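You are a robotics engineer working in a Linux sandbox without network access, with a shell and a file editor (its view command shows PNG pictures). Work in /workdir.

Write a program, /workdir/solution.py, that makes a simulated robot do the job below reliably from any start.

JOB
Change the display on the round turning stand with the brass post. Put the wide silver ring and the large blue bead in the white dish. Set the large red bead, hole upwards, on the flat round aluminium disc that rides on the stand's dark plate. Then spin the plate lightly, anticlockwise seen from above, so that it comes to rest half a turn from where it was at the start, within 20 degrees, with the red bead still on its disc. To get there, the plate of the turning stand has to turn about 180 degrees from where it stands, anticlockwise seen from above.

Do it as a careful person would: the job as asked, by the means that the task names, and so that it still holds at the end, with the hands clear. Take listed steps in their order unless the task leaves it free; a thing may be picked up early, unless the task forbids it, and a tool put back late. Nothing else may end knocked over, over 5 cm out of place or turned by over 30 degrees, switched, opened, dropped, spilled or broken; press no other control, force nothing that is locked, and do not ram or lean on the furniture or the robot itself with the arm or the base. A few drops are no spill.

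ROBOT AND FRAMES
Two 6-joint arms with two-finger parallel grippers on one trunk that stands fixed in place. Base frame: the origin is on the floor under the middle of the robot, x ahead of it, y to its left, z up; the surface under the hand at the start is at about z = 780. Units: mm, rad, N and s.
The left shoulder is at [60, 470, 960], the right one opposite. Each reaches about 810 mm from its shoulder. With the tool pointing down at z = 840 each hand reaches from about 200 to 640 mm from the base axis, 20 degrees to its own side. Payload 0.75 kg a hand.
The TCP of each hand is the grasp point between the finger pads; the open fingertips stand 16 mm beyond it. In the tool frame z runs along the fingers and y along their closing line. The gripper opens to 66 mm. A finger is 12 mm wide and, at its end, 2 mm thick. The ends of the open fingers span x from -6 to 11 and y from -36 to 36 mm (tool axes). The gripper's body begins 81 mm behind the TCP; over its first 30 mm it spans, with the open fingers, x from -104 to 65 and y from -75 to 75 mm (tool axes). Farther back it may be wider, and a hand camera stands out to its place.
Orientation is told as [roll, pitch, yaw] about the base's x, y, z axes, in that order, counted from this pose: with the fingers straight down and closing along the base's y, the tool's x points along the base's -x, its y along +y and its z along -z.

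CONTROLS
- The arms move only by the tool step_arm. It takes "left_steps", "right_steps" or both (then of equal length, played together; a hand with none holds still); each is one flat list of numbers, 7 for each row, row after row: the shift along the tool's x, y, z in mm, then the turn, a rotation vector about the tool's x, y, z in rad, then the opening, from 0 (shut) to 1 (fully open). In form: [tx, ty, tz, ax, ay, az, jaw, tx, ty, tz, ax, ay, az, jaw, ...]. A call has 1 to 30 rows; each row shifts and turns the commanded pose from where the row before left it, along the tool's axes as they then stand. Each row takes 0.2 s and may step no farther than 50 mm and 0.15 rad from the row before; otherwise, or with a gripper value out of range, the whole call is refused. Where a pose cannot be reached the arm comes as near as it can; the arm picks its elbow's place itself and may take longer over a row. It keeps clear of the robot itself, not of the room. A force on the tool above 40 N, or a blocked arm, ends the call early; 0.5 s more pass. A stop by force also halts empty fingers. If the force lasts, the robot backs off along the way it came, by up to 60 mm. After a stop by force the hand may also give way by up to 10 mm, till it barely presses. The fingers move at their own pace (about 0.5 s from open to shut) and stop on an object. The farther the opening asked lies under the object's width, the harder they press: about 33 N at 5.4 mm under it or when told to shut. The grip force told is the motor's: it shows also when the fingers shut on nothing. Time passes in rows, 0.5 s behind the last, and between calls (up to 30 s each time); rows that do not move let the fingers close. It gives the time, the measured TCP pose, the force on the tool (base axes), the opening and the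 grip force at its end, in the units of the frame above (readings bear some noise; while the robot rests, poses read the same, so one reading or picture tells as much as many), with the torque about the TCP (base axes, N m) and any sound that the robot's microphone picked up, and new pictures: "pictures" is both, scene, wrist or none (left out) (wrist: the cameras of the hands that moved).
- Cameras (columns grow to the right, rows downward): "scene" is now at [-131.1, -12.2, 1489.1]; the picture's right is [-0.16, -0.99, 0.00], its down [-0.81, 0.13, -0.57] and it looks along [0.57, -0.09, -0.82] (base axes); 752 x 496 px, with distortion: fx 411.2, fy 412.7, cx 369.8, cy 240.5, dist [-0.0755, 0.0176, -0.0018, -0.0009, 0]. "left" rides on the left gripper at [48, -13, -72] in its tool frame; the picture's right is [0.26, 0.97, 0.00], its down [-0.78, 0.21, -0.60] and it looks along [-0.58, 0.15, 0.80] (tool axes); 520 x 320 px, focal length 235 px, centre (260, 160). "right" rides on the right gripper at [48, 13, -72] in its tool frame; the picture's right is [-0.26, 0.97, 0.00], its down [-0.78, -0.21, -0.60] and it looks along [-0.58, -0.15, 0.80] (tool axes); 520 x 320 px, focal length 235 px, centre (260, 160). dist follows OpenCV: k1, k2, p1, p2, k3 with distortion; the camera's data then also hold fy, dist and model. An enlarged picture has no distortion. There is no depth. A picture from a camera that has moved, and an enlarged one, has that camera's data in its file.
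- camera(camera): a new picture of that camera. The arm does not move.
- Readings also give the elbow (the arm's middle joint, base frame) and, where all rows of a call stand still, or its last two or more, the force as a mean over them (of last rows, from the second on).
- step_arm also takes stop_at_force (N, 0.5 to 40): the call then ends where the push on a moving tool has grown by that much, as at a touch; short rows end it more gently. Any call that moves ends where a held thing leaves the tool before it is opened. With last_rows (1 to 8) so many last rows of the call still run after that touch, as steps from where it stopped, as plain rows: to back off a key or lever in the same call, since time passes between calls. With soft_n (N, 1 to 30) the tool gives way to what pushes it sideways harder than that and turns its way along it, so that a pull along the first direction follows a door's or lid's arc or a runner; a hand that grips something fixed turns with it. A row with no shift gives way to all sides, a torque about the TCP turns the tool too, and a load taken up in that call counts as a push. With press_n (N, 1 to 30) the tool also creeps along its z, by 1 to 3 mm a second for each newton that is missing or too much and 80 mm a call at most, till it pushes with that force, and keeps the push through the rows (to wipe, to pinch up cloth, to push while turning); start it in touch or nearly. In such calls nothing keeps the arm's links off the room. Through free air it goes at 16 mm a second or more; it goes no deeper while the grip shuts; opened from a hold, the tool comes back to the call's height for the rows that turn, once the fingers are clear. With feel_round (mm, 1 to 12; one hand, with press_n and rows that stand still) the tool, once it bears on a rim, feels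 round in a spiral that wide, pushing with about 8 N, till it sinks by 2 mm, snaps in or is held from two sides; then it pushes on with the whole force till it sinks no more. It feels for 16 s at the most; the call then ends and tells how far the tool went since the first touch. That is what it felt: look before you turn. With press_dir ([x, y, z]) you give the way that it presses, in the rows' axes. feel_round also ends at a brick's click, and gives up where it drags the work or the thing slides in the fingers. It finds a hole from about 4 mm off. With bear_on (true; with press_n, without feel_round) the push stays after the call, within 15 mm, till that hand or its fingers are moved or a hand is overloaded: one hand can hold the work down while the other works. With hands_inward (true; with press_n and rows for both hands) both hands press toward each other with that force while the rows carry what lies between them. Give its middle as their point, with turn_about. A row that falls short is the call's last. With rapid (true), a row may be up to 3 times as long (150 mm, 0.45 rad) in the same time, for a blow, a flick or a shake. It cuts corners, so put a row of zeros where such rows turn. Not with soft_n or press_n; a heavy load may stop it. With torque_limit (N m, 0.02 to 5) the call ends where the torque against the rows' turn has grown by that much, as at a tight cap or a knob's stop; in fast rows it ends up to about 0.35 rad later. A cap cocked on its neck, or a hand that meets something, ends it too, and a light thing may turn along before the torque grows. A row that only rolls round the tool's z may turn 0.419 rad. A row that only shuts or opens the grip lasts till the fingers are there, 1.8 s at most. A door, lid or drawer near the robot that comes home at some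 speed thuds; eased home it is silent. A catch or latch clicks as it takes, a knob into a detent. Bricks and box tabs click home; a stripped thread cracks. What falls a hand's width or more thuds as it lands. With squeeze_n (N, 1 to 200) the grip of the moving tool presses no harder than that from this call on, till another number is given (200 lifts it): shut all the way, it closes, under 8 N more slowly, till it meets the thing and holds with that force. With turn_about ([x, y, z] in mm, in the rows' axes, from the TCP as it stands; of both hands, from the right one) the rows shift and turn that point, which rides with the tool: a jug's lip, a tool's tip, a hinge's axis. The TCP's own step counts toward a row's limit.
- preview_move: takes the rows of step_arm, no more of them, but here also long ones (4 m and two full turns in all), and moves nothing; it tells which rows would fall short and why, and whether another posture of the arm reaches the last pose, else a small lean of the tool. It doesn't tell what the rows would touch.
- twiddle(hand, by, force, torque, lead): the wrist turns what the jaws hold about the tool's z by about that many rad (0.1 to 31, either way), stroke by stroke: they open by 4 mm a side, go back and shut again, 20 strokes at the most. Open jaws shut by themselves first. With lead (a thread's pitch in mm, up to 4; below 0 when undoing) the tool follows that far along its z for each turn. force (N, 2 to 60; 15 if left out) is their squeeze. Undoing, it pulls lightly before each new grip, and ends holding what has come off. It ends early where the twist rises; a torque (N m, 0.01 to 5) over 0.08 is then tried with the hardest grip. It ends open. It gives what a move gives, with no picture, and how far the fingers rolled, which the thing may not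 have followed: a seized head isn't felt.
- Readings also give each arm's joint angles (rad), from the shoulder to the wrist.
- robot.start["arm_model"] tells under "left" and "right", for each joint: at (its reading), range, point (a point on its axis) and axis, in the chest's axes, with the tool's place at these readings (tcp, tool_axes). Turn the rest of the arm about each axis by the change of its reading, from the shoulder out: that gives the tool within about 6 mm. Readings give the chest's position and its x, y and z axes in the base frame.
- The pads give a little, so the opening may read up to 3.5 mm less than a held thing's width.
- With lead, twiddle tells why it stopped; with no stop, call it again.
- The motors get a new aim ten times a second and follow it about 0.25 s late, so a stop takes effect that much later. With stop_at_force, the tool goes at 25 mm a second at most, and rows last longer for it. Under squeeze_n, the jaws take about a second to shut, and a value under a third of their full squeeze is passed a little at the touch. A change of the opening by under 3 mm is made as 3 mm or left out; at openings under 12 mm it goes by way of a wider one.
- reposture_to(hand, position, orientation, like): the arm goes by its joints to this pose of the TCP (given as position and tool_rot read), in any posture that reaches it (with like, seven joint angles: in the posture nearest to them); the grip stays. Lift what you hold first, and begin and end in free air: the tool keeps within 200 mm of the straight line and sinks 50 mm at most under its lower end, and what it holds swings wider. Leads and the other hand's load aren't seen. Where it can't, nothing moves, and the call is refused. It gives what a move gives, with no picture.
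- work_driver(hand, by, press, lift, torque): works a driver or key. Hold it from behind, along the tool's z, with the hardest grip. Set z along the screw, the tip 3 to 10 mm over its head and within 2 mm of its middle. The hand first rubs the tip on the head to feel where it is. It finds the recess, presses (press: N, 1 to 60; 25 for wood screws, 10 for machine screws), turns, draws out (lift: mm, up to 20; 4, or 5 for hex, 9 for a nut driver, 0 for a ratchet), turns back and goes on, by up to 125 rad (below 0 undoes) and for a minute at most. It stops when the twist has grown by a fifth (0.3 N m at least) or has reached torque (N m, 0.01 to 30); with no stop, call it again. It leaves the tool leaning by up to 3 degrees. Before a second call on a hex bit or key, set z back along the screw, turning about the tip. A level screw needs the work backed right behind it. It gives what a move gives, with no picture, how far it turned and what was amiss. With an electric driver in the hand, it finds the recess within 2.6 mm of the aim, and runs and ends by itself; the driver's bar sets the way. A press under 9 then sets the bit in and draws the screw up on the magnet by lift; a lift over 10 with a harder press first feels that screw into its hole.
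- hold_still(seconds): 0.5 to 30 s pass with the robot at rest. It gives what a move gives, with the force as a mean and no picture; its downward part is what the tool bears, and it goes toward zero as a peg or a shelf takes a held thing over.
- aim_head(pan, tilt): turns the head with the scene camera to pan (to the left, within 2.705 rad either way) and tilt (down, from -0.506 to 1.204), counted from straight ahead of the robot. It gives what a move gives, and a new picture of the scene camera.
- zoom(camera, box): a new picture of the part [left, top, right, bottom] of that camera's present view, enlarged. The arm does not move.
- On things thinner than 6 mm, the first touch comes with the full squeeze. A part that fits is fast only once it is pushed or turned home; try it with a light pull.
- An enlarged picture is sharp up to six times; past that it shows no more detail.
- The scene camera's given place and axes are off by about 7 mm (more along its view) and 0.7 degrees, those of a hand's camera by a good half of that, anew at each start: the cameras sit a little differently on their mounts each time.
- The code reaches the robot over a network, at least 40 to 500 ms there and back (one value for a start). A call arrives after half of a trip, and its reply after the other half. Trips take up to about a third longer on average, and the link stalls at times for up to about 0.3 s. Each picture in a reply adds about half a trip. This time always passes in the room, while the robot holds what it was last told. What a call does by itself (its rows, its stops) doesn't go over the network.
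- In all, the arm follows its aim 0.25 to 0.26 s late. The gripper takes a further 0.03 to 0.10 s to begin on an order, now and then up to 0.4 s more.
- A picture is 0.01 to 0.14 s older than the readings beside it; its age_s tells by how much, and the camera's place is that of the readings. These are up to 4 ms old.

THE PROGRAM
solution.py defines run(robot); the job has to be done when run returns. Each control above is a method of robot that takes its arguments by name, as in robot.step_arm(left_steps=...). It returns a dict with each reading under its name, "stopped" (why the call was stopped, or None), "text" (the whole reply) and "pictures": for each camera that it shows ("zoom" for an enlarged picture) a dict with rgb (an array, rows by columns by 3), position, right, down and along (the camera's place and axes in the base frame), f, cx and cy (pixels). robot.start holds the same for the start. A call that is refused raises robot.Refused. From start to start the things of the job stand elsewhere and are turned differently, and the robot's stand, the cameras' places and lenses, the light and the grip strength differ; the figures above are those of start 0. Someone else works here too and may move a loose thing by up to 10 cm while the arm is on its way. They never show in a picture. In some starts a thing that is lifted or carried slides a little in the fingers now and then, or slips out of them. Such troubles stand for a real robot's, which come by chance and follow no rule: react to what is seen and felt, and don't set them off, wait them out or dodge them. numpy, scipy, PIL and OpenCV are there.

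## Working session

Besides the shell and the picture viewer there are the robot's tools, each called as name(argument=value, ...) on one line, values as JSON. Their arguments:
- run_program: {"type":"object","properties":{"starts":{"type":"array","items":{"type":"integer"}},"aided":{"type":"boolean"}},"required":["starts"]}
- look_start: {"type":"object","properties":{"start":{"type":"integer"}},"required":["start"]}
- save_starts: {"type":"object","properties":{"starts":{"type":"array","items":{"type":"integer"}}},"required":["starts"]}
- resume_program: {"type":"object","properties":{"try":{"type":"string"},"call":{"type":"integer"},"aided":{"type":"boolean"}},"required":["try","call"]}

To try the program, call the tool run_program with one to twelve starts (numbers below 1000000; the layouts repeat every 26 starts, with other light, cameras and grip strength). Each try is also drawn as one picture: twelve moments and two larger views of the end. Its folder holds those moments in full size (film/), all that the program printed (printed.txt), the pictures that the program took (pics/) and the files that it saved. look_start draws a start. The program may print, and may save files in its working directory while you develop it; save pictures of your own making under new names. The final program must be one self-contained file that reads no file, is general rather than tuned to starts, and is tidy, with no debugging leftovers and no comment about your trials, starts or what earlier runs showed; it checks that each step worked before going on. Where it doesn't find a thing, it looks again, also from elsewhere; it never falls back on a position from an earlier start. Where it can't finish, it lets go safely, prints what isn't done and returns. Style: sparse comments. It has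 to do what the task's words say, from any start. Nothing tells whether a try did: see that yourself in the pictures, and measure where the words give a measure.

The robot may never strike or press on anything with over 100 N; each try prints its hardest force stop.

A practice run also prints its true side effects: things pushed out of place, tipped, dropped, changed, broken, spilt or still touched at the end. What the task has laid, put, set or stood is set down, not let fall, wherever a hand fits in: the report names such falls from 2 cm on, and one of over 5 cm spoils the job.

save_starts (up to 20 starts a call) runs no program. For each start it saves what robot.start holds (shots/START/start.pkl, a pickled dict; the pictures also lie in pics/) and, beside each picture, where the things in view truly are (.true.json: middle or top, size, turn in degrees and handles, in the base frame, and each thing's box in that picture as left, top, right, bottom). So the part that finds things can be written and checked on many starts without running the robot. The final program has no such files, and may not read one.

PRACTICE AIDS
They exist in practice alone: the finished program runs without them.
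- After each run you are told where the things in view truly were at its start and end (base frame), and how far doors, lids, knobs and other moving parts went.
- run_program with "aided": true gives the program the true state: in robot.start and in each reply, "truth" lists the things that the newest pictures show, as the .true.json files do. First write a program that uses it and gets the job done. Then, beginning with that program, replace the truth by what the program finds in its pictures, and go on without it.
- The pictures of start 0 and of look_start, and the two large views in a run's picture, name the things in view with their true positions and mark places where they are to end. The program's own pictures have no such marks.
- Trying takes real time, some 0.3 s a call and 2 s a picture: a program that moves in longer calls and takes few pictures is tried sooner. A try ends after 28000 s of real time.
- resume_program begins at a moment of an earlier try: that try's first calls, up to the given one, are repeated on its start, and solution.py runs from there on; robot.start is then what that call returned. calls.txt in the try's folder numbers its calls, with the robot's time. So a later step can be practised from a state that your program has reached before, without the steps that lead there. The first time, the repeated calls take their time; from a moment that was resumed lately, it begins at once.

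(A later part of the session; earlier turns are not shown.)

```bash
cd /workdir && for s in 5; do echo == $s; grep -vE "^ (closed|lens|grain)" $(find runs/022_start$s -name log.txt) | sed 's/  */ /g; s/\[ /[/g; s/missing \[\]//' | cut -c1-250 | head -75; done
```

```text
== 5
SEEN stand [360 -100 813] e[-17.6 -10.1] dish [324 72 792] e[-0.2 -2.5] disc [310 -96 813] e[0.5 -0.2] red [269 -172 787] e[1.7 -0.3] blue [382 -153 819] e[-0.6 0.3] ring [393 -56 815] e[-1.9 -1. ] hole 5 turned 0.0 -0.0  call 5 t 0
* plan blue right 8.0 [363.8 -162. 814.8] p 0.15 270 dish [293.6 47. 790.8] p 0.15 230
 look 0 r stand OK [140 142] rest [259 259] tip [-20.9 -11.9 5.7] tgt [-0. 0.1] call 9
 look 1 r stand OK [125 126] rest [199 199] tip [-2.4 1. -3.7] tgt [-0. 0.] call 11
 look 2 r blue OK [48 48] rest [127 131] tip [2.6 -0.3 1. ] tgt [0.2 -1.4] call 13
 look 3 r blue OK [36 48] rest [140 149] tip [0.1 -0.3 -0. ] tgt [0.2 0. ] call 15
 look 4 r blue OK [39 48] rest [141 152] tip [0. 0.2 -0.2] tgt [0.3 -0.2] call 17
! drop blue [239.2 -174.6 830.7]
Looking again, because dropped on purpose
SEEN stand [360 -100 813] e[-17.3 -10. ] dish [324 72 792] e[-0.5 -2.6] disc [310 -95 813] e[0.4 -0.2] red [269 -172 787] e[1.5 -0.3] blue [211 -132 787] e[2.3 -0.8] ring [394 -57 815] e[-2.2 -0.6] hole 5 turned -1.0 -1.1  call 31 t 0
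* plan blue right 7.9 [196.3 -142. 782.8] p 0.15 247 dish [306.1 41.7 790.8] p 0.15 274
 look 5 r stand OK [141 141] rest [268 268] tip [-20.2 -11.8 5.4] tgt [0. 0.1] call 33
 look 6 r stand OK [127 129] rest [153 153] tip [-2.6 0.4 -3.9] tgt [0. 0.] call 35
 look 7 r blue OK [48 48] rest [171 175] tip [1.6 -1. -0.5] tgt [-3.8 -1. ] call 37
 look 8 r blue OK [48 48] rest [162 187] tip [0.2 -0.1 -0.4] tgt [0.3 0.5] call 39
 lower 31.2 [-8.5 -23.8]
Looking again, because a finger came down on something
SEEN stand [360 -100 813] e[-17.3 -10. ] dish [324 72 792] e[-0.5 -2.6] disc [310 -95 813] e[0.4 -0.2] red [269 -172 787] e[1.5 -0.3] blue [211 -132 787] e[2.4 -0.8] ring [394 -57 815] e[-2.2 -0.6] hole 5 turned -1.0 -1.1  call 50 t 0
* plan blue right 7.8 [196.7 -142.3 782.8] p 0.15 217 dish [306.1 41.7 790.8] p 0.15 274
 look 9 r stand OK [138 138] rest [266 266] tip [-22.1 -10.6 6.9] tgt [0.1 0.1] call 52
 look 10 r stand OK [114 116] rest [138 138] tip [-2. 0. -4.2] tgt [0. 0.] call 54
 look 11 r blue OK [28 28] rest [213 225] tip [0.4 -1.6 -0.4] tgt [-4.3 -1.2] call 56
 look 12 r blue FAILED [8 8] rest [186 282] tip [0.6 0.4 0.5] tgt [-0.2 -0.4] call 58
Looking again, because the blue bead is not where it was
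SEEN stand [360 -100 813] e[-17.3 -10. ] dish [324 72 792] e[-0.5 -2.6] disc [310 -95 813] e[0.4 -0.2] red [269 -172 787] e[1.6 -0.3] blue [211 -132 787] e[2.4 -0.8] ring [394 -57 815] e[-2.2 -0.5] hole 5 turned -1.0 -1.1  call 64 t 0
* plan blue right 7.8 [196. -142. 782.8] p 0.15 277 dish [306.1 41.7 790.8] p 0.15 274
 look 13 r stand OK [140 140] rest [267 267] tip [-20.8 -11.2 7.1] tgt [0.1 0.1] call 66
 look 14 r stand OK [113 117] rest [130 130] tip [-3. 0.7 -3.7] tgt [0. 0.] call 68
 look 15 r blue OK [48 48] rest [101 127] tip [1.1 -0.2 -0.9] tgt [-3.8 -1. ] call 70
 look 16 r blue OK [42 42] rest [70 145] tip [0.2 0.1 -1.1] tgt [0.1 0.3] call 72
 lower 73.6 [-67.1 -136.9]
Looking again, because a finger came down on something
SEEN stand [360 -100 813] e[-17.3 -10. ] dish [324 72 792] e[-0.5 -2.6] disc [310 -95 813] e[0.4 -0.2] red [269 -172 787] e[1.5 -0.2] blue [211 -132 787] e[2.3 -0.8] ring [394 -57 815] e[-2.2 -0.6] hole 5 turned -1.0 -1.1  call 84 t 0
* plan blue right 7.8 [196.8 -142.7 782.8] p 0.15 187 dish [306.1 41.7 790.8] p 0.15 274
 look 17 r stand FAILED [0 0] rest [0 0] tip [-0.4 -0.5 -0.1] tgt [0. 0.] call 87
 look 18 r stand FAILED [0 0] rest [0 0] tip [0.5 0.5 0.6] tgt [0. 0.] call 90
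 look 19 r stand FAILED [0 0] rest [0 0] tip [0.1 0.1 0. ] tgt [0. 0.] call 92
 look 20 r stand FAILED [0 0] rest [0 0] tip [0. 0.2 0. ] tgt [0. 0.] call 94
Looking again, because the hand's camera does not find the stand
SEEN stand [360 -100 813] e[-17.3 -10. ] dish [324 72 792] e[-0.5 -2.6] disc [310 -95 813] e[0.4 -0.2] red [269 -172 787] e[1.5 -0.3] blue [211 -132 787] e[2.3 -0.8] ring [394 -57 815] e[-2.2 -0.6] hole 5 turned -1.0 -1.1  call 100 t 0
* plan blue right 7.8 [195.5 -142.1 782.8] p 0.15 307 dish [306.1 41.7 790.8] p 0.15 274
 look 21 r stand FAILED [0 0] rest [0 0] tip [0.1 0.1 0.2] tgt [0. 0.] call 102
 look 22 r stand FAILED [0 0] rest [0 0] tip [0.3 0.4 0.1] tgt [0. 0.] call 105
 look 23 r stand FAILED [0 0] rest [0 0] tip [0.1 0.2 0.1] tgt [0. 0.] call 107
 look 24 r stand FAILED [0 0] rest [0 0] tip [0. 0.1 -0. ] tgt [0. 0.] call 109
Looking again, because the hand's camera does not find the stand
SEEN stand [360 -100 813] e[-17.3 -10. ] dish [324 72 792] e[-0.5 -2.6] disc [310 -95 813] e[0.4 -0.2] red [269 -172 787] e[1.5 -0.3] blue [211 -132 787] e[2.4 -0.8] ring [394 -57 815] e[-2.2 -0.6] hole 5 turned -1.0 -1.1  call 115 t 0
* plan blue right 7.6 [196.8 -143.1 782.8] p 0.15 157 dish [306.1 41.7 790.8] p 0.15 274
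 look 25 r stand FAILED [0 0] rest [0 0] tip [0. 0.1 0.1] tgt [0. 0.] call 117
 look 26 r stand FAILED [9 22] rest [0 0] tip [-0. 0.5 0.4] tgt [0. -0.] call 120
 look 27 r stand FAILED [8 20] rest [0 0] tip [-0.1 0.2 0.3] tgt [-0. -0.] call 122
 look 28 r stand FAILED [9 20] rest [0 0] tip [0.1 0.3 0.1] tgt [-0. -0.] call 124
Looking again, because the hand's camera does not find the stand
SEEN stand [360 -100 813] e[-17.3 -10. ] dish [324 72 792] e[-0.5 -2.6] disc [310 -95 813] e[0.4 -0.2] red [269 -172 787] e[1.5 -0.3] blue [211 -132 787] e[2.3 -0.8] ring [394 -57 815] e[-2.2 -0.6] hole 5 turned -1.0 -1.1  call 130 t 0
* plan blue right 7.6 [195.3 -142.5 782.8] p 0.15 337 dish [306.1 41.7 790.8] p 0.15 274
 look 29 r stand FAILED [0 18] rest [2 39] tip [0. -0.3 0.1] tgt [0. 0.] call 132
 look 30 r stand FAILED [19 50] rest [84 155] tip [-0. -0.2 -0.1] tgt [0. 0.] call 135
 look 31 r stand FAILED [18 52] rest [84 167] tip [0. -0.1 -0. ] tgt [0. 0.] call 137
 look 32 r stand FAILED [18 53] rest [83 164] tip [-0. -0. 0.3] tgt [0. 0.] call 139
Looking again, because the hand's camera does not find the stand
SEEN stand [360 -100 813] e[-17.3 -10. ] dish [324 72 792] e[-0.5 -2.6] disc [310 -95 813] e[0.4 -0.2] red [269 -172 787] e[1.5 -0.3] blue [211 -132 787] e[2.4 -0.8] ring [394 -57 815] e[-2.2 -0.6] hole 5 turned -1.0 -1.1  call 144 t 0
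* plan blue right 7.4 [196.5 -143.4 782.8] p 0.15 127 dish [306.1 41.7 790.8] p 0.15 274
 look 33 r stand FAILED [17 53] rest [84 164] tip [0. 0. 0.] tgt [0. 0.] call 146
 look 34 r stand FAILED [6 51] rest [96 160] tip [0. 0. 0.] tgt [0. -0.] call 148
 look 35 r stand FAILED [18 48] rest [84 151] tip [-0. 0. 0.1] tgt [0. 0.] call 150
 look 36 r stand FAILED [17 50] rest [83 158] tip [0. -0.1 0. ] tgt [0. 0.] call 152
Looking again, because the hand's camera does not find the stand
SEEN stand [360 -100 813] e[-17.3 -10. ] dish [324 72 792] e[-0.5 -2.6] disc [310 -95 813] e[0.4 -0.2] red [269 -172 787] e[1.5 -0.3] blue [211 -132 787] e[2.4 -0.7] ring [394 -57 815] e[-2.2 -0.5] hole 5 turned -1.0 -1.1  call 157 t 0
* plan blue right 7.4 [195.3 -142.8 782.8] p 0.15 367 dish [306.1 41.7 790.8] p 0.15 274
 look 37 r stand FAILED [18 51] rest [84 157] tip [0. 0. 0.] tgt [0. 0.] call 159
 look 38 r stand FAILED [19 50] rest [83 153] tip [-0. 0. 0.1] tgt [0. 0.] call 161
 look 39 r stand FAILED [17 50] rest [84 154] tip [0. 0. 0.] tgt [0. 0.] call 163
 look 40 r stand FAILED [18 50] rest [83 157] tip [0. 0. 0.] tgt [0. 0.] call 165
Looking again, because the hand's camera does not find the stand
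SEEN stand [360 -100 813] e[-17.3 -10. ] dish [324 72 792] e[-0.5 -2.6] disc [310 -95 813] e[0.4 -0.2] red [269 -172 787] e[1.5 -0.3] blue [211 -132 787] e[2.4 -0.8] ring [394 -57 815] e[-2.2 -0.5] hole 5 turned -1.0 -1.1  call 170 t 0
```

```bash
cd /workdir && ls && wc -l src/*.py && cat src/a_head.py src/c_hand.py
```

```text
build.py
dev.py
ed.py
fitfinger.py
fitfinger2.py
lib.sh
lib0.py
mont.py
pics
runs
shots
show.sh
solution.py
src
src_v1
src_v2
start0
t1.py
t10.py
t11.py
t12.py
t13.py
t14.py
t2.py
t3.py
t4.py
t5.py
t6.py
t7.py
t8.py
t9.py
tab.py
   85 src/a_head.py
  259 src/b_vision.py
  232 src/c_hand.py
  134 src/d_bench.py
  114 src/e_plan.py
  286 src/f_job.py
   26 src/x_aid.py
   53 src/x_dbg.py
   14 src/x_drop.py
   16 src/x_exp.py
   24 src/x_flick.py
   30 src/x_id.py
   42 src/x_knob.py
   23 src/x_rim.py
 1338 total
"""Change the display on the turning stand, then spin its plate half a turn."""
import collections
import itertools

import cv2
import numpy as np
from scipy.spatial.transform import Rotation

TABLE_Z, PLATE_Z, DISH_RIM_Z, DISH_FLOOR_Z = 780.0, 812.0, 804.0, 788.0
FELT_R, POST_R, KNOB_R, KNOB_LOW, KNOB_TOP = 70.3, 5.0, 12.0, 881.0, 905.0
RADIUS = {"stand": 75.0, "dish": 55.0, "disc": 19.0, "ring": 14.0, "blue": 9.0, "red": 9.0}
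HALF = {"disc": 1.5, "ring": 3.0, "blue": 7.0, "red": 7.0}
WORDS = {"stand": "the turning stand", "dish": "the white dish", "disc": "the aluminium disc",
         "ring": "the silver ring", "blue": "the blue bead", "red": "the red bead"}
CLUTTER_BEHIND, CLUTTER_Z = 152.0, 872.0

OPEN = {"ring": 40.0, "blue": 31.0, "red": 31.0}
GAP = {"ring": 0.0, "blue": 2.0, "red": 2.0}
HELD = {"ring": (23.5, 31.0), "blue": (11.0, 20.5), "red": (11.0, 20.5)}
STEEP = {"ring": 14.0, "blue": 8.0, "red": 8.0}
PITCHES = (-0.3, -0.15, 0.0, 0.15, 0.3, 0.45, 0.6, 0.75)
APPROACH, CARRY_Z, EMPTY_Z, OVER_Z = 55.0, 830.0, 850.0, 935.0
TWIRL, EARLY_RELEASE = 0.449, 0.12
TURN, TURN_TOLERANCE = np.pi, np.radians(16)
HEAD_POSES = ((0.0, 0.95), (0.25, 1.05), (-0.25, 0.85))

TIP, TIP_HALF, WRIST_BACK, REACH = np.array([4.0, 0.0, 16.0]), 5.08, 216.0, 578.0
UP = np.array([0.0, 0.0, 1.0])
DOWNWARD = np.diag([-1.0, 1.0, -1.0])
JOINTS = [0, 1, 3, 4, 5, 6]

WARM, GREY = np.array([1.0, 0.0, -0.8]), np.array([0.33, 0.34, 0.33])
BLUE, RED, PALE = np.array([-1.0, 0.2, 0.8]), np.array([1.0, -1.0, 0.0]), np.array([-0.3, 0.0, 1.0])

# Seen from above, a thing has more of its colour at the first radius than at the others.
PATTERNS = {"stand": (-WARM, 65, 73), "dish": (PALE, 50, 61), "disc": (GREY, 16, 22), "red": (RED, 5, 14),
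            "blue": (BLUE, 5, 14), "ring": (3 * GREY, 11, 7.7, 14.2)}
# The range of a thing's red over its green and over its blue.
TINTS = {"disc": (0.6, 1.35), "ring": (0.6, 1.35), "red": (1.5, np.inf), "blue": (0.0, 0.75)}


class Unfinished(Exception):
    """The job cannot go on."""


class Setback(Exception):
    """A step went wrong; look again and repeat it."""


def rot(vector):
    return cv2.Rodrigues(np.asarray(vector, float))[0]


def rotvec(matrix):
    return Rotation.from_matrix(matrix).as_rotvec()


def norm(v):
    return np.linalg.norm(v, axis=-1)


def apart(a, b):
    return norm(a[..., :2] - b[..., :2])


def unit(v):
    return v / np.maximum(norm(v), 1e-9)[..., None]


def at(point, z):
    return np.array([point[0], point[1], z], float)


def heading(angle):
    return np.stack([np.cos(angle), np.sin(angle), np.zeros_like(angle)], -1)


def bearing(v):
    return float(np.arctan2(v[1], v[0]))


def wrap(angle):
    return (angle + np.pi) % (2 * np.pi) - np.pi


# ---------------------------------------------------------------- arms
# A pose is (x, y, z, pitch, roll, side): the middle of the fingertips, the hand's lean toward its
# camera and across that, and the compass angle at which the camera sits.

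def attitude(pose):
    return rot(UP * pose[5]) @ rot([0, pose[3], 0]) @ rot([pose[4], 0, 0]) @ np.diag([1.0, -1.0, -1.0])


def backed(pose, distance):
    return pose - np.r_[attitude(pose)[:, 2] * distance, 0, 0, 0]


def at_height(pose, height):
    return np.r_[pose[:2], height, pose[3:]]


def raised(pose, height):
    return at_height(pose, max(height, pose[2]))


def lifted(pose, distance):
    return pose + np.r_[UP * distance, 0, 0, 0]


def between(start, end, step=20.0, turn=0.11):
    count = max(norm(end[:3] - start[:3]) / step, norm(end[3:] - start[3:]) / turn, 1)
    return list(np.linspace(start, end, int(np.ceil(count)) + 1)[1:])


class Chain:
    def __init__(self, model, chest):
        self.zero, self.limits = np.array(model["at"])[JOINTS], np.array(model["range"])[JOINTS]
        self.points, self.axes = np.array(model["point"])[JOINTS] + chest, unit(np.array(model["axis"])[JOINTS])
        self.tcp, self.tool = np.array(model["tcp"]) + chest, rot(rotvec(np.array(model["tool_axes"]).T))

    def forward(self, joints):
        turn, shift, points, axes = np.eye(3), np.zeros(3), [], []
        for axis, point, angle in zip(self.axes, self.points, joints - self.zero):
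            points.append(turn @ point + shift)
            axes.append(turn @ axis)
            step = rot(axis * angle)
            shift, turn = shift + turn @ (point - step @ point), turn @ step
        tcp = turn @ self.tcp + shift
        return tcp, turn @ self.tool, np.vstack([np.cross(axes, tcp - points).T, 200 * np.transpose(axes)])

    def inverse(self, tcp, tool, joints):
        for _ in range(40):
            place, turn, slopes = self.forward(joints)
            miss = np.r_[tcp - place, 200 * cv2.Rodrigues(tool @ turn.T)[0][:, 0]]
            if norm(miss) < 0.005:
                return joints
            step = np.linalg.solve(slopes.T @ slopes + np.eye(6), slopes.T @ miss)
            joints = joints + step * min(1, 0.3 / np.abs(step).max())
        return None


class Hand:
    """An arm whose true pose is estimated: joint offsets, a shift of its base and one of its fingertips."""

    def __init__(self, robot, name):
        self.robot, self.name, self.sign = robot, name, 1 if name == "left" else -1
        self.chain = Chain(robot.start["arm_model"][name], np.array(robot.start["chest position"]))
        self.shoulder = self.chain.points[1]
        self.sag, self.slack = np.array([0, 3, 1, 1, 2, 0]) / 1000, np.array([3, 18, 6, 3, 4, 4]) / 1000
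        along, right = unit(np.array([-0.5773, 0.1535 * self.sign, 0.802])), np.array([0.257 * self.sign, 0.9664, 0])
        self.lens = np.array([48.0, -13.0 * self.sign, -71.7]) - TIP
        self.lens_axes = np.column_stack([right, np.cross(along, right), along])
        self.jaw, self.held, self.lens_known, self.failed_grips = 66.0, None, False, []
        self.forget()
        self.read(robot.start)
        self.command = self.joints

    def forget(self):
        self.errors, self.sightings = np.zeros(12), 0
        self.doubt = np.diag(np.r_[0.02, 0.03, 0.04, 0.05, 0.05, 0.04, 11, 11, 5, 1, 1, 1] ** 2)

    def read(self, reply):
        tool = Rotation.from_euler("xyz", reply[self.name + "_tool_rot"]).as_matrix() @ DOWNWARD
        coarse = np.array(reply[self.name + "_joint angles"])[JOINTS]
        slopes = self.chain.forward(coarse)
        miss = np.r_[reply[self.name + "_position"] - slopes[0], 200 * rotvec(tool @ slopes[1].T)]
        self.joints = coarse + np.linalg.solve(slopes[2].T @ slopes[2] + 400 * np.eye(6), slopes[2].T @ miss)
        self.opening = reply[self.name + "_opening"]

    def frame(self, errors=None):
        errors = self.errors if errors is None else errors
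        tcp, tool, _ = self.chain.forward(self.joints + errors[:6])
        return tcp + errors[6:9] + tool @ (TIP + errors[9:]), tool

    def pose(self):
        tip, tool = self.frame()
        side, pitch, roll = Rotation.from_matrix(tool @ np.diag([1.0, -1.0, -1.0])).as_euler("ZYX")
        guess = np.pi + self.sign * (self.joints[5] - self.joints[0])
        return np.r_[tip, pitch, roll, guess + wrap(side - guess)]

    def joints_for(self, pose, seed=None, margin=0.0):
        """The joint readings that bring the fingertips to this pose, clear of limits and singular postures."""
        if seed is None:
            waist = -self.sign * bearing(pose[:3] - self.shoulder)
            seed = np.array([waist, 0.5, 1.3, 0.0, 1.3, waist + self.sign * (pose[5] - np.pi)])
        tool = attitude(pose)
        tcp = pose[:3] - self.errors[6:9] - tool @ (TIP + self.errors[9:])
        joints = self.chain.inverse(tcp, tool, seed + self.errors[:6])
        if joints is None:
            return None
        joints = joints - self.errors[:6]
        room = np.minimum(joints - self.chain.limits[:, 0], self.chain.limits[:, 1] - joints)
        return joints if min(room.min(), joints[2] - 0.3, joints[4] - 0.03) > margin else None

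    def follows(self, poses, margin):
        joints = None
        for pose in poses:
            joints = self.joints_for(pose, joints, margin)
            if joints is None:
                return False
        return True

    def home_side(self, point):
        return bearing(self.shoulder - point) % (2 * np.pi)

    def stretch(self, pose):
        return norm(backed(pose, WRIST_BACK)[:3] - self.errors[6:9] - self.shoulder)

    def step(self, rows, **options):
        reply = self.robot.step_arm(**{self.name + "_steps": [float(v) for row in rows for v in row]}, **options)
        self.read(reply)
        if reply["stopped"]:
            self.command = self.joints - self.sag
            raise Setback("a move was stopped: %s" % reply["stopped"])
        return reply

    def rows_to(self, command):
        (start, tool, _), (end, goal, _) = self.chain.forward(self.command), self.chain.forward(command)
        turn = rotvec(tool.T @ goal)
        count = int(max(norm(end - start) / 48, norm(turn) / 0.145)) + 1
        self.command = command
        return [np.r_[(tool @ rot(turn * i / count)).T @ (end - start) / count, turn / count, self.jaw / 66]
                for i in range(count)]

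    def move(self, *poses, step=20.0, free=True):
        """Follow straight lines through the poses, leading each joint by its friction."""
        path, goals = [self.pose()], [self.joints]
        for pose in poses:
            path += between(path[-1], pose, step)
        for pose in path[1:]:
            goals.append(self.joints_for(pose, goals[-1]))
            if goals[-1] is None:
                raise Setback("a pose is out of reach")
        last, ways, rows = self.joints, np.zeros(6), []
        for goal in goals[1:]:
            going = np.abs(goal - last) > 0.0012
            ways, last = np.where(going, np.sign(goal - last), ways), np.where(going, goal, last)
            rows += self.rows_to(last - self.sag + ways * self.slack)
        rows += [np.r_[np.zeros(6), self.jaw / 66]] * 2 + self.rows_to(last - self.sag)
        for begin in range(0, len(rows), 30):
            self.step(rows[begin:begin + 30])
        miss = np.clip(self.joints - last, -0.01, 0.01) * np.abs(ways) * free
        self.sag = self.sag + miss * [0.2, 0.45, 0.25, 0.15, 0.15, 0.15]
        self.slack = self.slack - miss * ways * [0.05, 0.35, 0.1, 0.02, 0.02, 0.02]
        travel = np.abs(np.diff(goals, axis=0)).sum()
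        self.doubt = self.doubt + np.diag(np.r_[[0.0007] * 6, [0.2] * 3, 0, 0, 0] ** 2) * (0.1 + min(travel, 3))

    def settle(self, pose, within=1.2):
        for _ in range(4):
            self.move(pose, step=10.0)
            if norm(self.pose()[:3] - pose[:3]) < within:
                break

    def lower(self, pose):
        """Go down until something bears the hand; returns how far above the pose that is."""
        for depth in (4, 7, 10, 14):
            self.move(lifted(pose, -depth), step=6.0, free=False)
            height = self.pose()[2] - pose[2]
            if height + depth > 3.2:
                return height
        raise Setback("nothing bears the hand")

    def roll(self, turns):
        """Quick turns of the wrist, each (angle anticlockwise from above, opening)."""
        self.step([[0, 0, 0, 0, 0, -angle, width / 66] for angle, width in turns], rapid=True)
        self.jaw = turns[-1][1]
        self.command = self.command + np.r_[np.zeros(5), self.sign * sum(angle for angle, _ in turns)]

    def correct_height(self, change):
        slopes = np.array([self.frame(self.errors + 1e-4 * e)[0][2] - self.frame()[0][2] for e in np.eye(12)]) / 1e-4
        gain = self.doubt @ slopes / (slopes @ self.doubt @ slopes + 0.5)
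        self.errors, self.doubt = self.errors + gain * change, self.doubt - np.outer(gain, slopes @ self.doubt)

    def wait(self, rows, **options):
        return self.step([np.r_[np.zeros(6), self.jaw / 66]] * rows, **options)

    def set_jaw(self, width, **options):
        self.jaw = width
        return self.wait(2, **options)

    def snap(self):
        return self.wait(1, pictures="wrist")["pictures"][self.name]

    def holds(self, name):
        return HELD[name][0] < self.opening < HELD[name][1]

    def view(self, picture, errors=None):
        tip, tool = self.frame(errors)
        return View(picture, tip + tool @ self.lens, tool @ self.lens_axes)

    def hides(self, view, points):
        """Which of these points the fingers hide from the hand's camera."""
        rays = (points - view.position) @ view.axes @ self.lens_axes.T
        depths = np.array([0.0, -4, -10, -18, -30, -45, -60]) - self.lens[2]
        passing = self.lens + rays[:, None] * np.minimum(depths / np.maximum(rays[:, 2:], 1e-3), 1)[..., None]
        hidden = hand_distance(passing, self.opening, self.lens)[1].min(axis=1) < 1.2
        if self.held:
            hidden |= norm(np.cross(unit(rays), [0, 0, -3] - self.lens)) < RADIUS[self.held] + 3
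        return hidden

    def find_lens(self):
        """Place the camera on the hand by the outline of the fingertips."""
        self.set_jaw(46.0)
        picture = self.robot.zoom(camera=self.name, box=[150, 50, 370, 185])["pictures"]["zoom"]
        view, outlines, origin = View(picture, self.lens, self.lens_axes), finger_outline(self.opening), np.zeros(3)
        fits = []
        for farther in (-12, -6, 0, 6, 12):
            start = np.r_[farther * unit(self.lens), 0, 0, 0]
            trial = view.moved(start, origin)
            start[:3] -= view.axes[:, :2] @ best_shift(trial, outlines, 72, 3, blur=4) / trial.scale(origin)
            fits.append(fit(lambda x: (view.moved(x, origin), outlines), [4] * 3 + [0.005] * 3, 12, start=start))
        change, _, counts = max(fits, key=lambda result: result[2][:, 0].sum())
        self.lens_known = counts[:, 0].sum() > max(0.75 * counts[:, 1].sum(), 50) and counts[:, 0].min() > 2
        if self.lens_known:
            found = view.moved(change, origin)
            self.lens, self.lens_axes = found.position, found.axes
        return self.lens_known
```

```bash
cd /workdir && cat src/e_plan.py src/f_job.py
```

```text
# ---------------------------------------------------------------- planning

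Transfer = collections.namedtuple("Transfer", "merit hand name take base spot leave")


def grip_pose(name, middle, pitch, side):
    """The pose that takes a thing between the fingertips, their lower corners just over its ground."""
    above = HALF[name] - GAP[name] - TIP_HALF * abs(np.sin(pitch))
    aside = above * np.tan(pitch) + (8 - HALF[name]) * np.sin(pitch)
    return np.r_[middle - above * UP - aside * heading(side), pitch, 0, side]


def room(hand, poses, opening, obstacles, held=None):
    """The least room that the hand, and what it holds, have in these poses."""
    points, margins = obstacles
    poses = np.array(poses)
    close = apart(points[:, None], poses[:, :3]).min(axis=1) < 170
    if not close.any():
        return 100.0
    local = np.array([(points[close] - pose[:3]) @ attitude(pose) for pose in poses])
    distance = hand_distance(local, opening, hand.lens)[0]
    if held:
        offset = points[close] - (poses[:, None, :3] + (HALF[held] - GAP[held]) * UP)
        excess = np.stack([norm(offset[..., :2]) - RADIUS[held], np.abs(offset[..., 2]) - HALF[held]], -1)
        distance = np.minimum(distance, norm(np.maximum(excess, 0)))
    return float((distance - margins[close]).min())


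def grips(bench, hand, name, middle, obstacles, pitches, sides=None):
    """For each pitch, the best (merit, pose) that takes or leaves the thing at this place."""
    home, best = hand.home_side(middle), {}
    turns = np.radians(np.arange(-150, 151, 15)) if sides is None else wrap(np.array(sides) - home)
    for pitch, turn in itertools.product(pitches, turns):
        pose = grip_pose(name, middle, pitch, home + turn)
        way = [pose, at_height(pose, CARRY_Z), backed(pose, 30), backed(pose, APPROACH)]
        stretch = max(hand.stretch(p) for p in way)
        if stretch > REACH or abs(turn) > 2.7:
            continue
        space = room(hand, way, OPEN[name], obstacles)
        merit = min(space, 7) - 0.4 * abs(turn) - 0.04 * max(stretch - 540, 0) - STEEP[name] * (pitch - 0.1) ** 2
        merit -= 3 * sum(apart(pose, p) < 12 and abs(wrap(pose[5] - p[5])) < 0.4 for p in hand.failed_grips)
        if space <= 0 or merit <= best.get(pitch, (-np.inf,))[0]:
            continue
        blind = any(behind_post(p[:3] + attitude(p) @ hand.lens, middle[None], bench.places["stand"], 2.5)[0]
                    for p in way)
        if not blind and hand.follows([pose, way[-1]], 0.12):
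            best[pitch] = merit, pose
    return best


def route(bench, hand, start, goal, opening, held):
    """Poses that lead round the post from start to goal, or None."""
    first, last = (raised(pose, CARRY_Z if held else EMPTY_Z) for pose in (start, goal))
    mean, obstacles, detours = (first + last) / 2, bench.obstacles(held), [[]]
    for angle, reach, like in itertools.product(np.radians(np.arange(0, 360, 30)), (80, 130), (first, mean, last)):
        detours.append([np.r_[at(bench.places["stand"] + reach * heading(angle), mean[2]), like[3:]]])
    if not held:
        detours += [[raised(mean, OVER_Z)], [raised(first, OVER_Z), raised(last, OVER_Z)]]
    wanted = min(room(hand, [first, last], opening, obstacles, held) + 1, 14)
    best, best_merit = None, -np.inf
    for way in sorted(([first] + detour + [last] for detour in detours), key=length):
        if wanted - 0.01 * length(way) < best_merit + 0.3:
            break
        poses = [p for a, b in zip(way, way[1:]) for p in between(a, b, 12.0)]
        if max(hand.stretch(p) for p in poses) < REACH + 12:
            space = min(room(hand, poses, opening, obstacles, held), wanted)
            merit = space - 0.01 * length(way)
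            if space > min(wanted - 3, 2) and merit > best_merit and hand.follows(poses, 0.06):
                best, best_merit = way + [goal], merit
    return best


def length(way):
    return norm(np.diff(way, axis=0)[:, :3]).sum()


def transfers(bench, hand, name):
    """The ways in which this hand can bring a thing to its goal, or to a relay spot on the table."""
    place, stand = bench.places[name], bench.places["stand"]
    pitches, sides = PITCHES, None
    if bench.lying(name):
        goals = [("stand", place)]
        pitches, sides = (-0.45,) + PITCHES, bearing(bench.hole) + np.array([0, np.pi])
    elif name == "red":
        goals = [("disc", bench.places["disc"])]
    else:
        goals = [("dish", bench.places["dish"] + (27.5 - RADIUS[name]) * heading(a))
                 for a in np.radians(np.arange(0, 360, 45))]
    relays = [stand + 118 * heading(a) for a in np.radians(np.arange(105, 256, 25))]
    relays = [("stand", spot) for spot in relays if spot[0] > 255 and bench.gap(spot) > 28]
    takes = grips(bench, hand, name, place, bench.obstacles(name), pitches, sides)
    for index, (base, spot) in enumerate(goals + relays if takes else []):
        spot = bench.resting(name, spot)
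        crowding = max(RADIUS[name] + 8 - bench.gap(spot, name, "stand", "dish", "disc"), 0)
        leaves = grips(bench, hand, name, spot, bench.obstacles(name, base), pitches)
        for (one, take), (other, leave) in itertools.product(takes.values(), leaves.values()):
            merit = min(one, other) + 0.1 * (one + other) - crowding
            if index >= len(goals):
                merit -= 4 + 0.02 * apart(spot, goals[0][1]) + 10 * (place[2] < PLATE_Z)
            if bench.lying(name):
                upright = abs((attitude(leave) @ attitude(take).T @ bench.hole)[2])
                yield Transfer(merit - 20 * np.arccos(min(upright, 1)), hand, name, take, base, spot, leave)
            elif take[3] == leave[3]:
                yield Transfer(merit, hand, name, take, base, spot, leave)


def plan(bench, hands, names):
    options = [option for hand in hands for name in names for option in transfers(bench, hand, name)]
    for option in sorted(options, key=lambda option: -option.merit)[:40]:
        if route(bench, option.hand, option.take, option.leave, OPEN[option.name], option.name):
            return option
    return None


# ---------------------------------------------------------------- the job

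class Job:
    def __init__(self, robot):
        self.robot, self.bench = robot, Bench()
        self.places = self.bench.places
        self.hands = [Hand(robot, name) for name in ("left", "right")]
        self.head_poses = collections.deque(HEAD_POSES)
        self.first_grain, self.turned = None, 0.0

    def travel(self, hand, goal):
        way = route(self.bench, hand, hand.pose(), goal, max(hand.opening, hand.jaw), hand.held)
        if way is None:
            raise Setback("no free way is within reach")
        hand.move(*way, step=22.0 if hand.held else 32.0)

    def park(self, hand):
        pose, goal = hand.pose(), np.array([280, 340 * hand.sign, 960, 0.3, 0, np.pi])
        if pose[2] < OVER_Z - 10 and "stand" in self.places:
            self.travel(hand, goal)
        elif norm(pose[:3] - goal[:3]) > 40:
            hand.move(goal, step=35.0)

    def hider(self, hand):
        return lambda view, points: hand.hides(view, points) | self.bench.covered(view, points)

    def look(self, hand, target, leeway=8.0):
        """Fit the hand's errors and the target's place to a new picture; returns its view if it shows the target."""
        picture, root, bench, hidden = hand.snap(), np.linalg.cholesky(hand.doubt), self.bench, self.hider(hand)
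        view = hand.view(picture)

        def shown(name):
            points, pixels = trace(view, bench.outline(view, name, self.places[name]))[:2]
            return np.sum(view.holds(pixels) & ((points - view.position) @ view.axes[:, 2] > 30)) > 12

        def vagueness(name):
            far = apart(self.places[name], self.places["stand"])
            return 0.3 if name == "stand" else 1.0 + 0.012 * far + 1.5 * (name == target)

        names = [target] + [name for name in self.places if name != target and shown(name)]
        spread = np.r_[np.ones(12), np.repeat([vagueness(name) for name in names], 2)]

        def model(x):
            seen_by = hand.view(picture, hand.errors + root @ x[:12])
            places = [self.places[name] + at(shift, 0) for name, shift in zip(names, x[12:].reshape(-1, 2))]
            return seen_by, [o for name, place in zip(names, places) for o in bench.outline(seen_by, name, place)]

        def pixel(x):
            return model(x)[0].project(self.places[target] + at(x[12:], 0))

        own, x = len(bench.outline(view, target, self.places[target])), np.zeros(len(spread))
        slopes = np.stack([(pixel(0.01 * s) - pixel(x)) / 0.01 for s in np.diag(spread)], 1)
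        reach = min(leeway * view.scale(self.places[target]), 100)
        shift = best_shift(view, model(x)[1][:own], reach, max(reach / 16, 1.0), hidden)
        x = spread * (slopes.T @ np.linalg.solve(slopes @ slopes.T + np.eye(2), shift))
        x, covariance, counts = fit(model, spread, 8, hidden, x)
        agree, visible = counts[:own].sum(axis=0)
        if agree < max(0.5 * visible, 12):
            return None
        hand.errors, hand.doubt = hand.errors + root @ x[:12], root @ covariance[:12, :12] @ root.T
        if target != "stand":
            self.places[target] = self.places[target] + at(x[12:], 0)
        return hand.view(picture)

    def confirm(self, hand, target, leeway=8.0):
        if self.look(hand, target, leeway) is None:
            raise Setback(WORDS[target] + " is not where it was")

    def scan(self, hand, seeking=False):
        """Look at the stand from several sides, to learn the arm's errors and to find what the head can't see."""
        stand = self.places["stand"]
        home = hand.home_side(stand)
        for turn, height in ((-0.45, OVER_Z), (0.5, OVER_Z - 20), (-0.9, OVER_Z), (0.0, OVER_Z + 45)):
            if hand.sightings >= 2 and not (seeking and self.bench.missing()):
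                return
            if not hand.lens_known:
                hand.find_lens()
            side = home + turn * hand.sign
            pose = np.r_[at(stand + 85 * heading(side), height), 0.15, 0, side]
            while hand.stretch(pose) > REACH - 15:
                pose = pose + np.r_[5 * heading(home), 0.015, 0, 0]
            hand.jaw = 66.0
            hand.move(pose, step=32.0)
            view = self.look(hand, "stand", 15.0 if hand.sightings else 55.0)
            if view is not None:
                hand.sightings += 1
                if seeking:
                    self.bench.find_missing(Eye(self.robot, hand.name, view, self.hider(hand)))
        if hand.sightings < 2:
            raise Setback("the hand's camera does not find the stand")

    def survey(self):
        """Find everything anew, with the head's camera and, where that isn't enough, with those of the hands."""
        pan, tilt = self.head_poses[0]
        view = View(self.robot.aim_head(pan=pan, tilt=tilt)["pictures"]["scene"])
        eye = Eye(self.robot, "scene", view, self.bench.covered)
        self.places.clear()
        self.bench.find_missing(eye)
        for hand in sorted(self.hands, key=lambda hand: hand.sightings < 2):
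            if self.bench.missing() and "stand" in self.places:
                self.scan(hand, seeking=True)
                self.park(hand)
        for name in ("stand", "dish", "disc", "red"):
            if name not in self.places:
                self.head_poses.rotate()
                raise Setback(WORDS[name] + " is not in sight")
        self.measure_turn(eye)
        if self.places["disc"][2] < PLATE_Z:
            raise Unfinished("the disc is not on the plate")

    def measure_turn(self, eye):
        grain = felt_grain(eye.close(self.places["stand"], RADIUS["stand"]), self.places["stand"])
        if self.first_grain is None:
            self.first_grain = grain
        angle, likeness = turn_between(self.first_grain, grain)
        if likeness < 0.1:
            self.head_poses.rotate()
            raise Setback("the plate's turn can't be made out")
        self.turned = wrap(angle - 0.7 * TURN) + 0.7 * TURN

    def pick(self, hand, name, pose):
        """Take the thing and lift it; returns where it lay."""
        def aim():
            return grip_pose(name, self.places[name], pose[3], pose[5])

        self.scan(hand)
        hand.jaw = OPEN[name]
        self.travel(hand, backed(aim(), APPROACH))
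        self.confirm(hand, name, 12.0)
        hand.move(backed(aim(), 26), step=10.0)
        self.confirm(hand, name)
        hand.settle(lifted(aim(), 7))
        if self.places[name][2] < TABLE_Z + 10:
            height = hand.lower(lifted(aim(), -GAP[name]))
            if height > HALF[name] + 3:
                raise Setback("a finger came down on something")
            hand.correct_height(-height)
            hand.move(lifted(aim(), 6))
        self.confirm(hand, name)
        hand.settle(lifted(aim(), 0 if GAP[name] else 4))
        if not GAP[name]:
            hand.lower(aim())
        hand.set_jaw(0.0, squeeze_n=20)
        if not hand.holds(name):
            raise Setback("the fingers missed " + WORDS[name])
        hand.held = name
        hand.move(at_height(hand.pose(), CARRY_Z), step=8.0)
        self.check_hold(hand)
        return self.places.pop(name)

    def check_hold(self, hand):
        if not hand.holds(hand.held):
            raise Setback(WORDS[hand.held] + " slipped out")

    def place(self, hand, base, spot, pose):
        """Set the held thing down at `spot`, which moves along with the thing `base`."""
        name, offset = hand.held, spot - self.places[base]

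        def aim():
            return grip_pose(name, self.places[base] + offset, pose[3], pose[5])

        self.travel(hand, at_height(aim(), CARRY_Z))
        self.check_hold(hand)
        (self.look if base == "stand" else self.confirm)(hand, base, 10.0)
        hand.settle(lifted(aim(), 8))
        self.look(hand, base, 4.0)
        hand.settle(lifted(aim(), 6), 2.0)
        self.check_hold(hand)
        hand.lower(aim())
        hand.move(hand.pose())
        self.places[name] = self.places[base] + offset
        self.let_go(hand)

    def let_go(self, hand):
        hand.held = None
        if hand.jaw == 0:
            hand.set_jaw(hand.opening + 13.5)
        if hand.pose()[2] < OVER_Z - 10:
            hand.move(backed(hand.pose(), 35), step=10.0)

    def transfer(self, option):
        _, hand, name, take, base, spot, leave = option
        try:
            origin = self.pick(hand, name, take)
        except Setback:
            hand.failed_grips.append(take)
            raise
        try:
            self.place(hand, base, spot, leave)
        except Setback:
            hand.failed_grips.append(leave)
            hand.wait(6)
            if hand.held and hand.holds(name):
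                self.place(hand, "stand", origin, take)
            raise
        self.park(hand)

    def spin(self, angle):
        """Twirl the knob and let go while it turns, so that the plate runs out by itself."""
        stand = self.places["stand"]
        hand = min(self.hands, key=lambda hand: apart(hand.shoulder, stand) - 10 * (hand.sightings > 1))
        self.scan(hand)
        way, sweep, home = np.sign(angle), abs(angle) + EARLY_RELEASE, hand.home_side(stand)
        lean = np.clip((apart(hand.shoulder + hand.errors[6:9], stand) - 560) / WRIST_BACK, 0, 0.09)

        def over(height, extra=0.0, side=home - way * sweep / 2):
            pose = np.r_[at(stand, height), (lean + extra) * heading(side - home)[:2], side]
            return pose + np.r_[TIP[0] * attitude(pose)[:, 0], 0, 0, 0]

        hand.jaw = 46.0
        hand.move(over(OVER_Z, 0.15), step=32.0)
        self.confirm(hand, "stand")
        hand.settle(over(KNOB_TOP + 8, 0.03), 2.0)
        self.look(hand, "stand", 4.0)
        hand.settle(over(KNOB_TOP - 14))
        hand.set_jaw(0.0, squeeze_n=10)
        if abs(hand.opening - 2 * KNOB_R) > 3:
            raise Setback("the fingers missed the knob")
        rolls = [sweep % TWIRL] + [TWIRL] * int(sweep // TWIRL)
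        hand.roll([(way * roll, 0.0) for roll in rolls] + [(way * min(0.2, sweep / 4), 46.0), (0.0, 46.0)])
        hand.move(over(OVER_Z, 0.15, hand.pose()[5]), step=10.0)
        self.park(hand)

    def withdraw(self):
        """Open the hands and get them clear, whatever has happened."""
        for hand in self.hands:
            for _ in range(3):
                try:
                    self.let_go(hand)
                    self.park(hand)
                    break
                except Setback as setback:
                    print("While drawing back:", setback)
            hand.forget()

    def advance(self):
        """Look, then take the next step; False when none is left."""
        self.survey()
        for names in (("ring", "blue"), ("red",)):
            waiting = [name for name in names if name in self.places and not self.bench.in_place(name)]
            if not waiting:
                continue
            option = plan(self.bench, self.hands, waiting)
            if option:
                self.transfer(option)
            elif self.turned < TURN / 3:
                print("Turning the plate a little, to bring", WORDS[waiting[0]], "within reach")
                self.spin(TURN / 4)
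            else:
                raise Unfinished("no hand can move " + WORDS[waiting[0]])
            return True
        if abs(TURN - self.turned) > TURN_TOLERANCE:
            self.spin(TURN - self.turned)
            return True
        return False

    def work(self):
        self.withdraw()
        for _ in range(20):
            try:
                if not self.advance():
                    return
            except Setback as setback:
                print("Looking again, because", setback)
                self.withdraw()
        raise Unfinished("too many steps went wrong")

    def undone(self):
        goals = {"ring": "in the dish", "blue": "in the dish", "red": "upright on the disc"}
        left = ["%s is not seen %s" % (WORDS[name], goals[name]) for name in goals if not self.bench.in_place(name)]
        if abs(TURN - self.turned) > TURN_TOLERANCE:
            left.append("the plate was last seen turned by %.0f degrees" % np.degrees(self.turned))
        return left


def run(robot):
    job = Job(robot)
    try:
        job.work()
    except (Unfinished, robot.Refused) as reason:
        print("Stopped, because", reason)
        job.withdraw()
    left = job.undone()
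    print("Not done: " + "; ".join(left) if left else "Done; the plate turned %.0f degrees." % np.degrees(job.turned))
```

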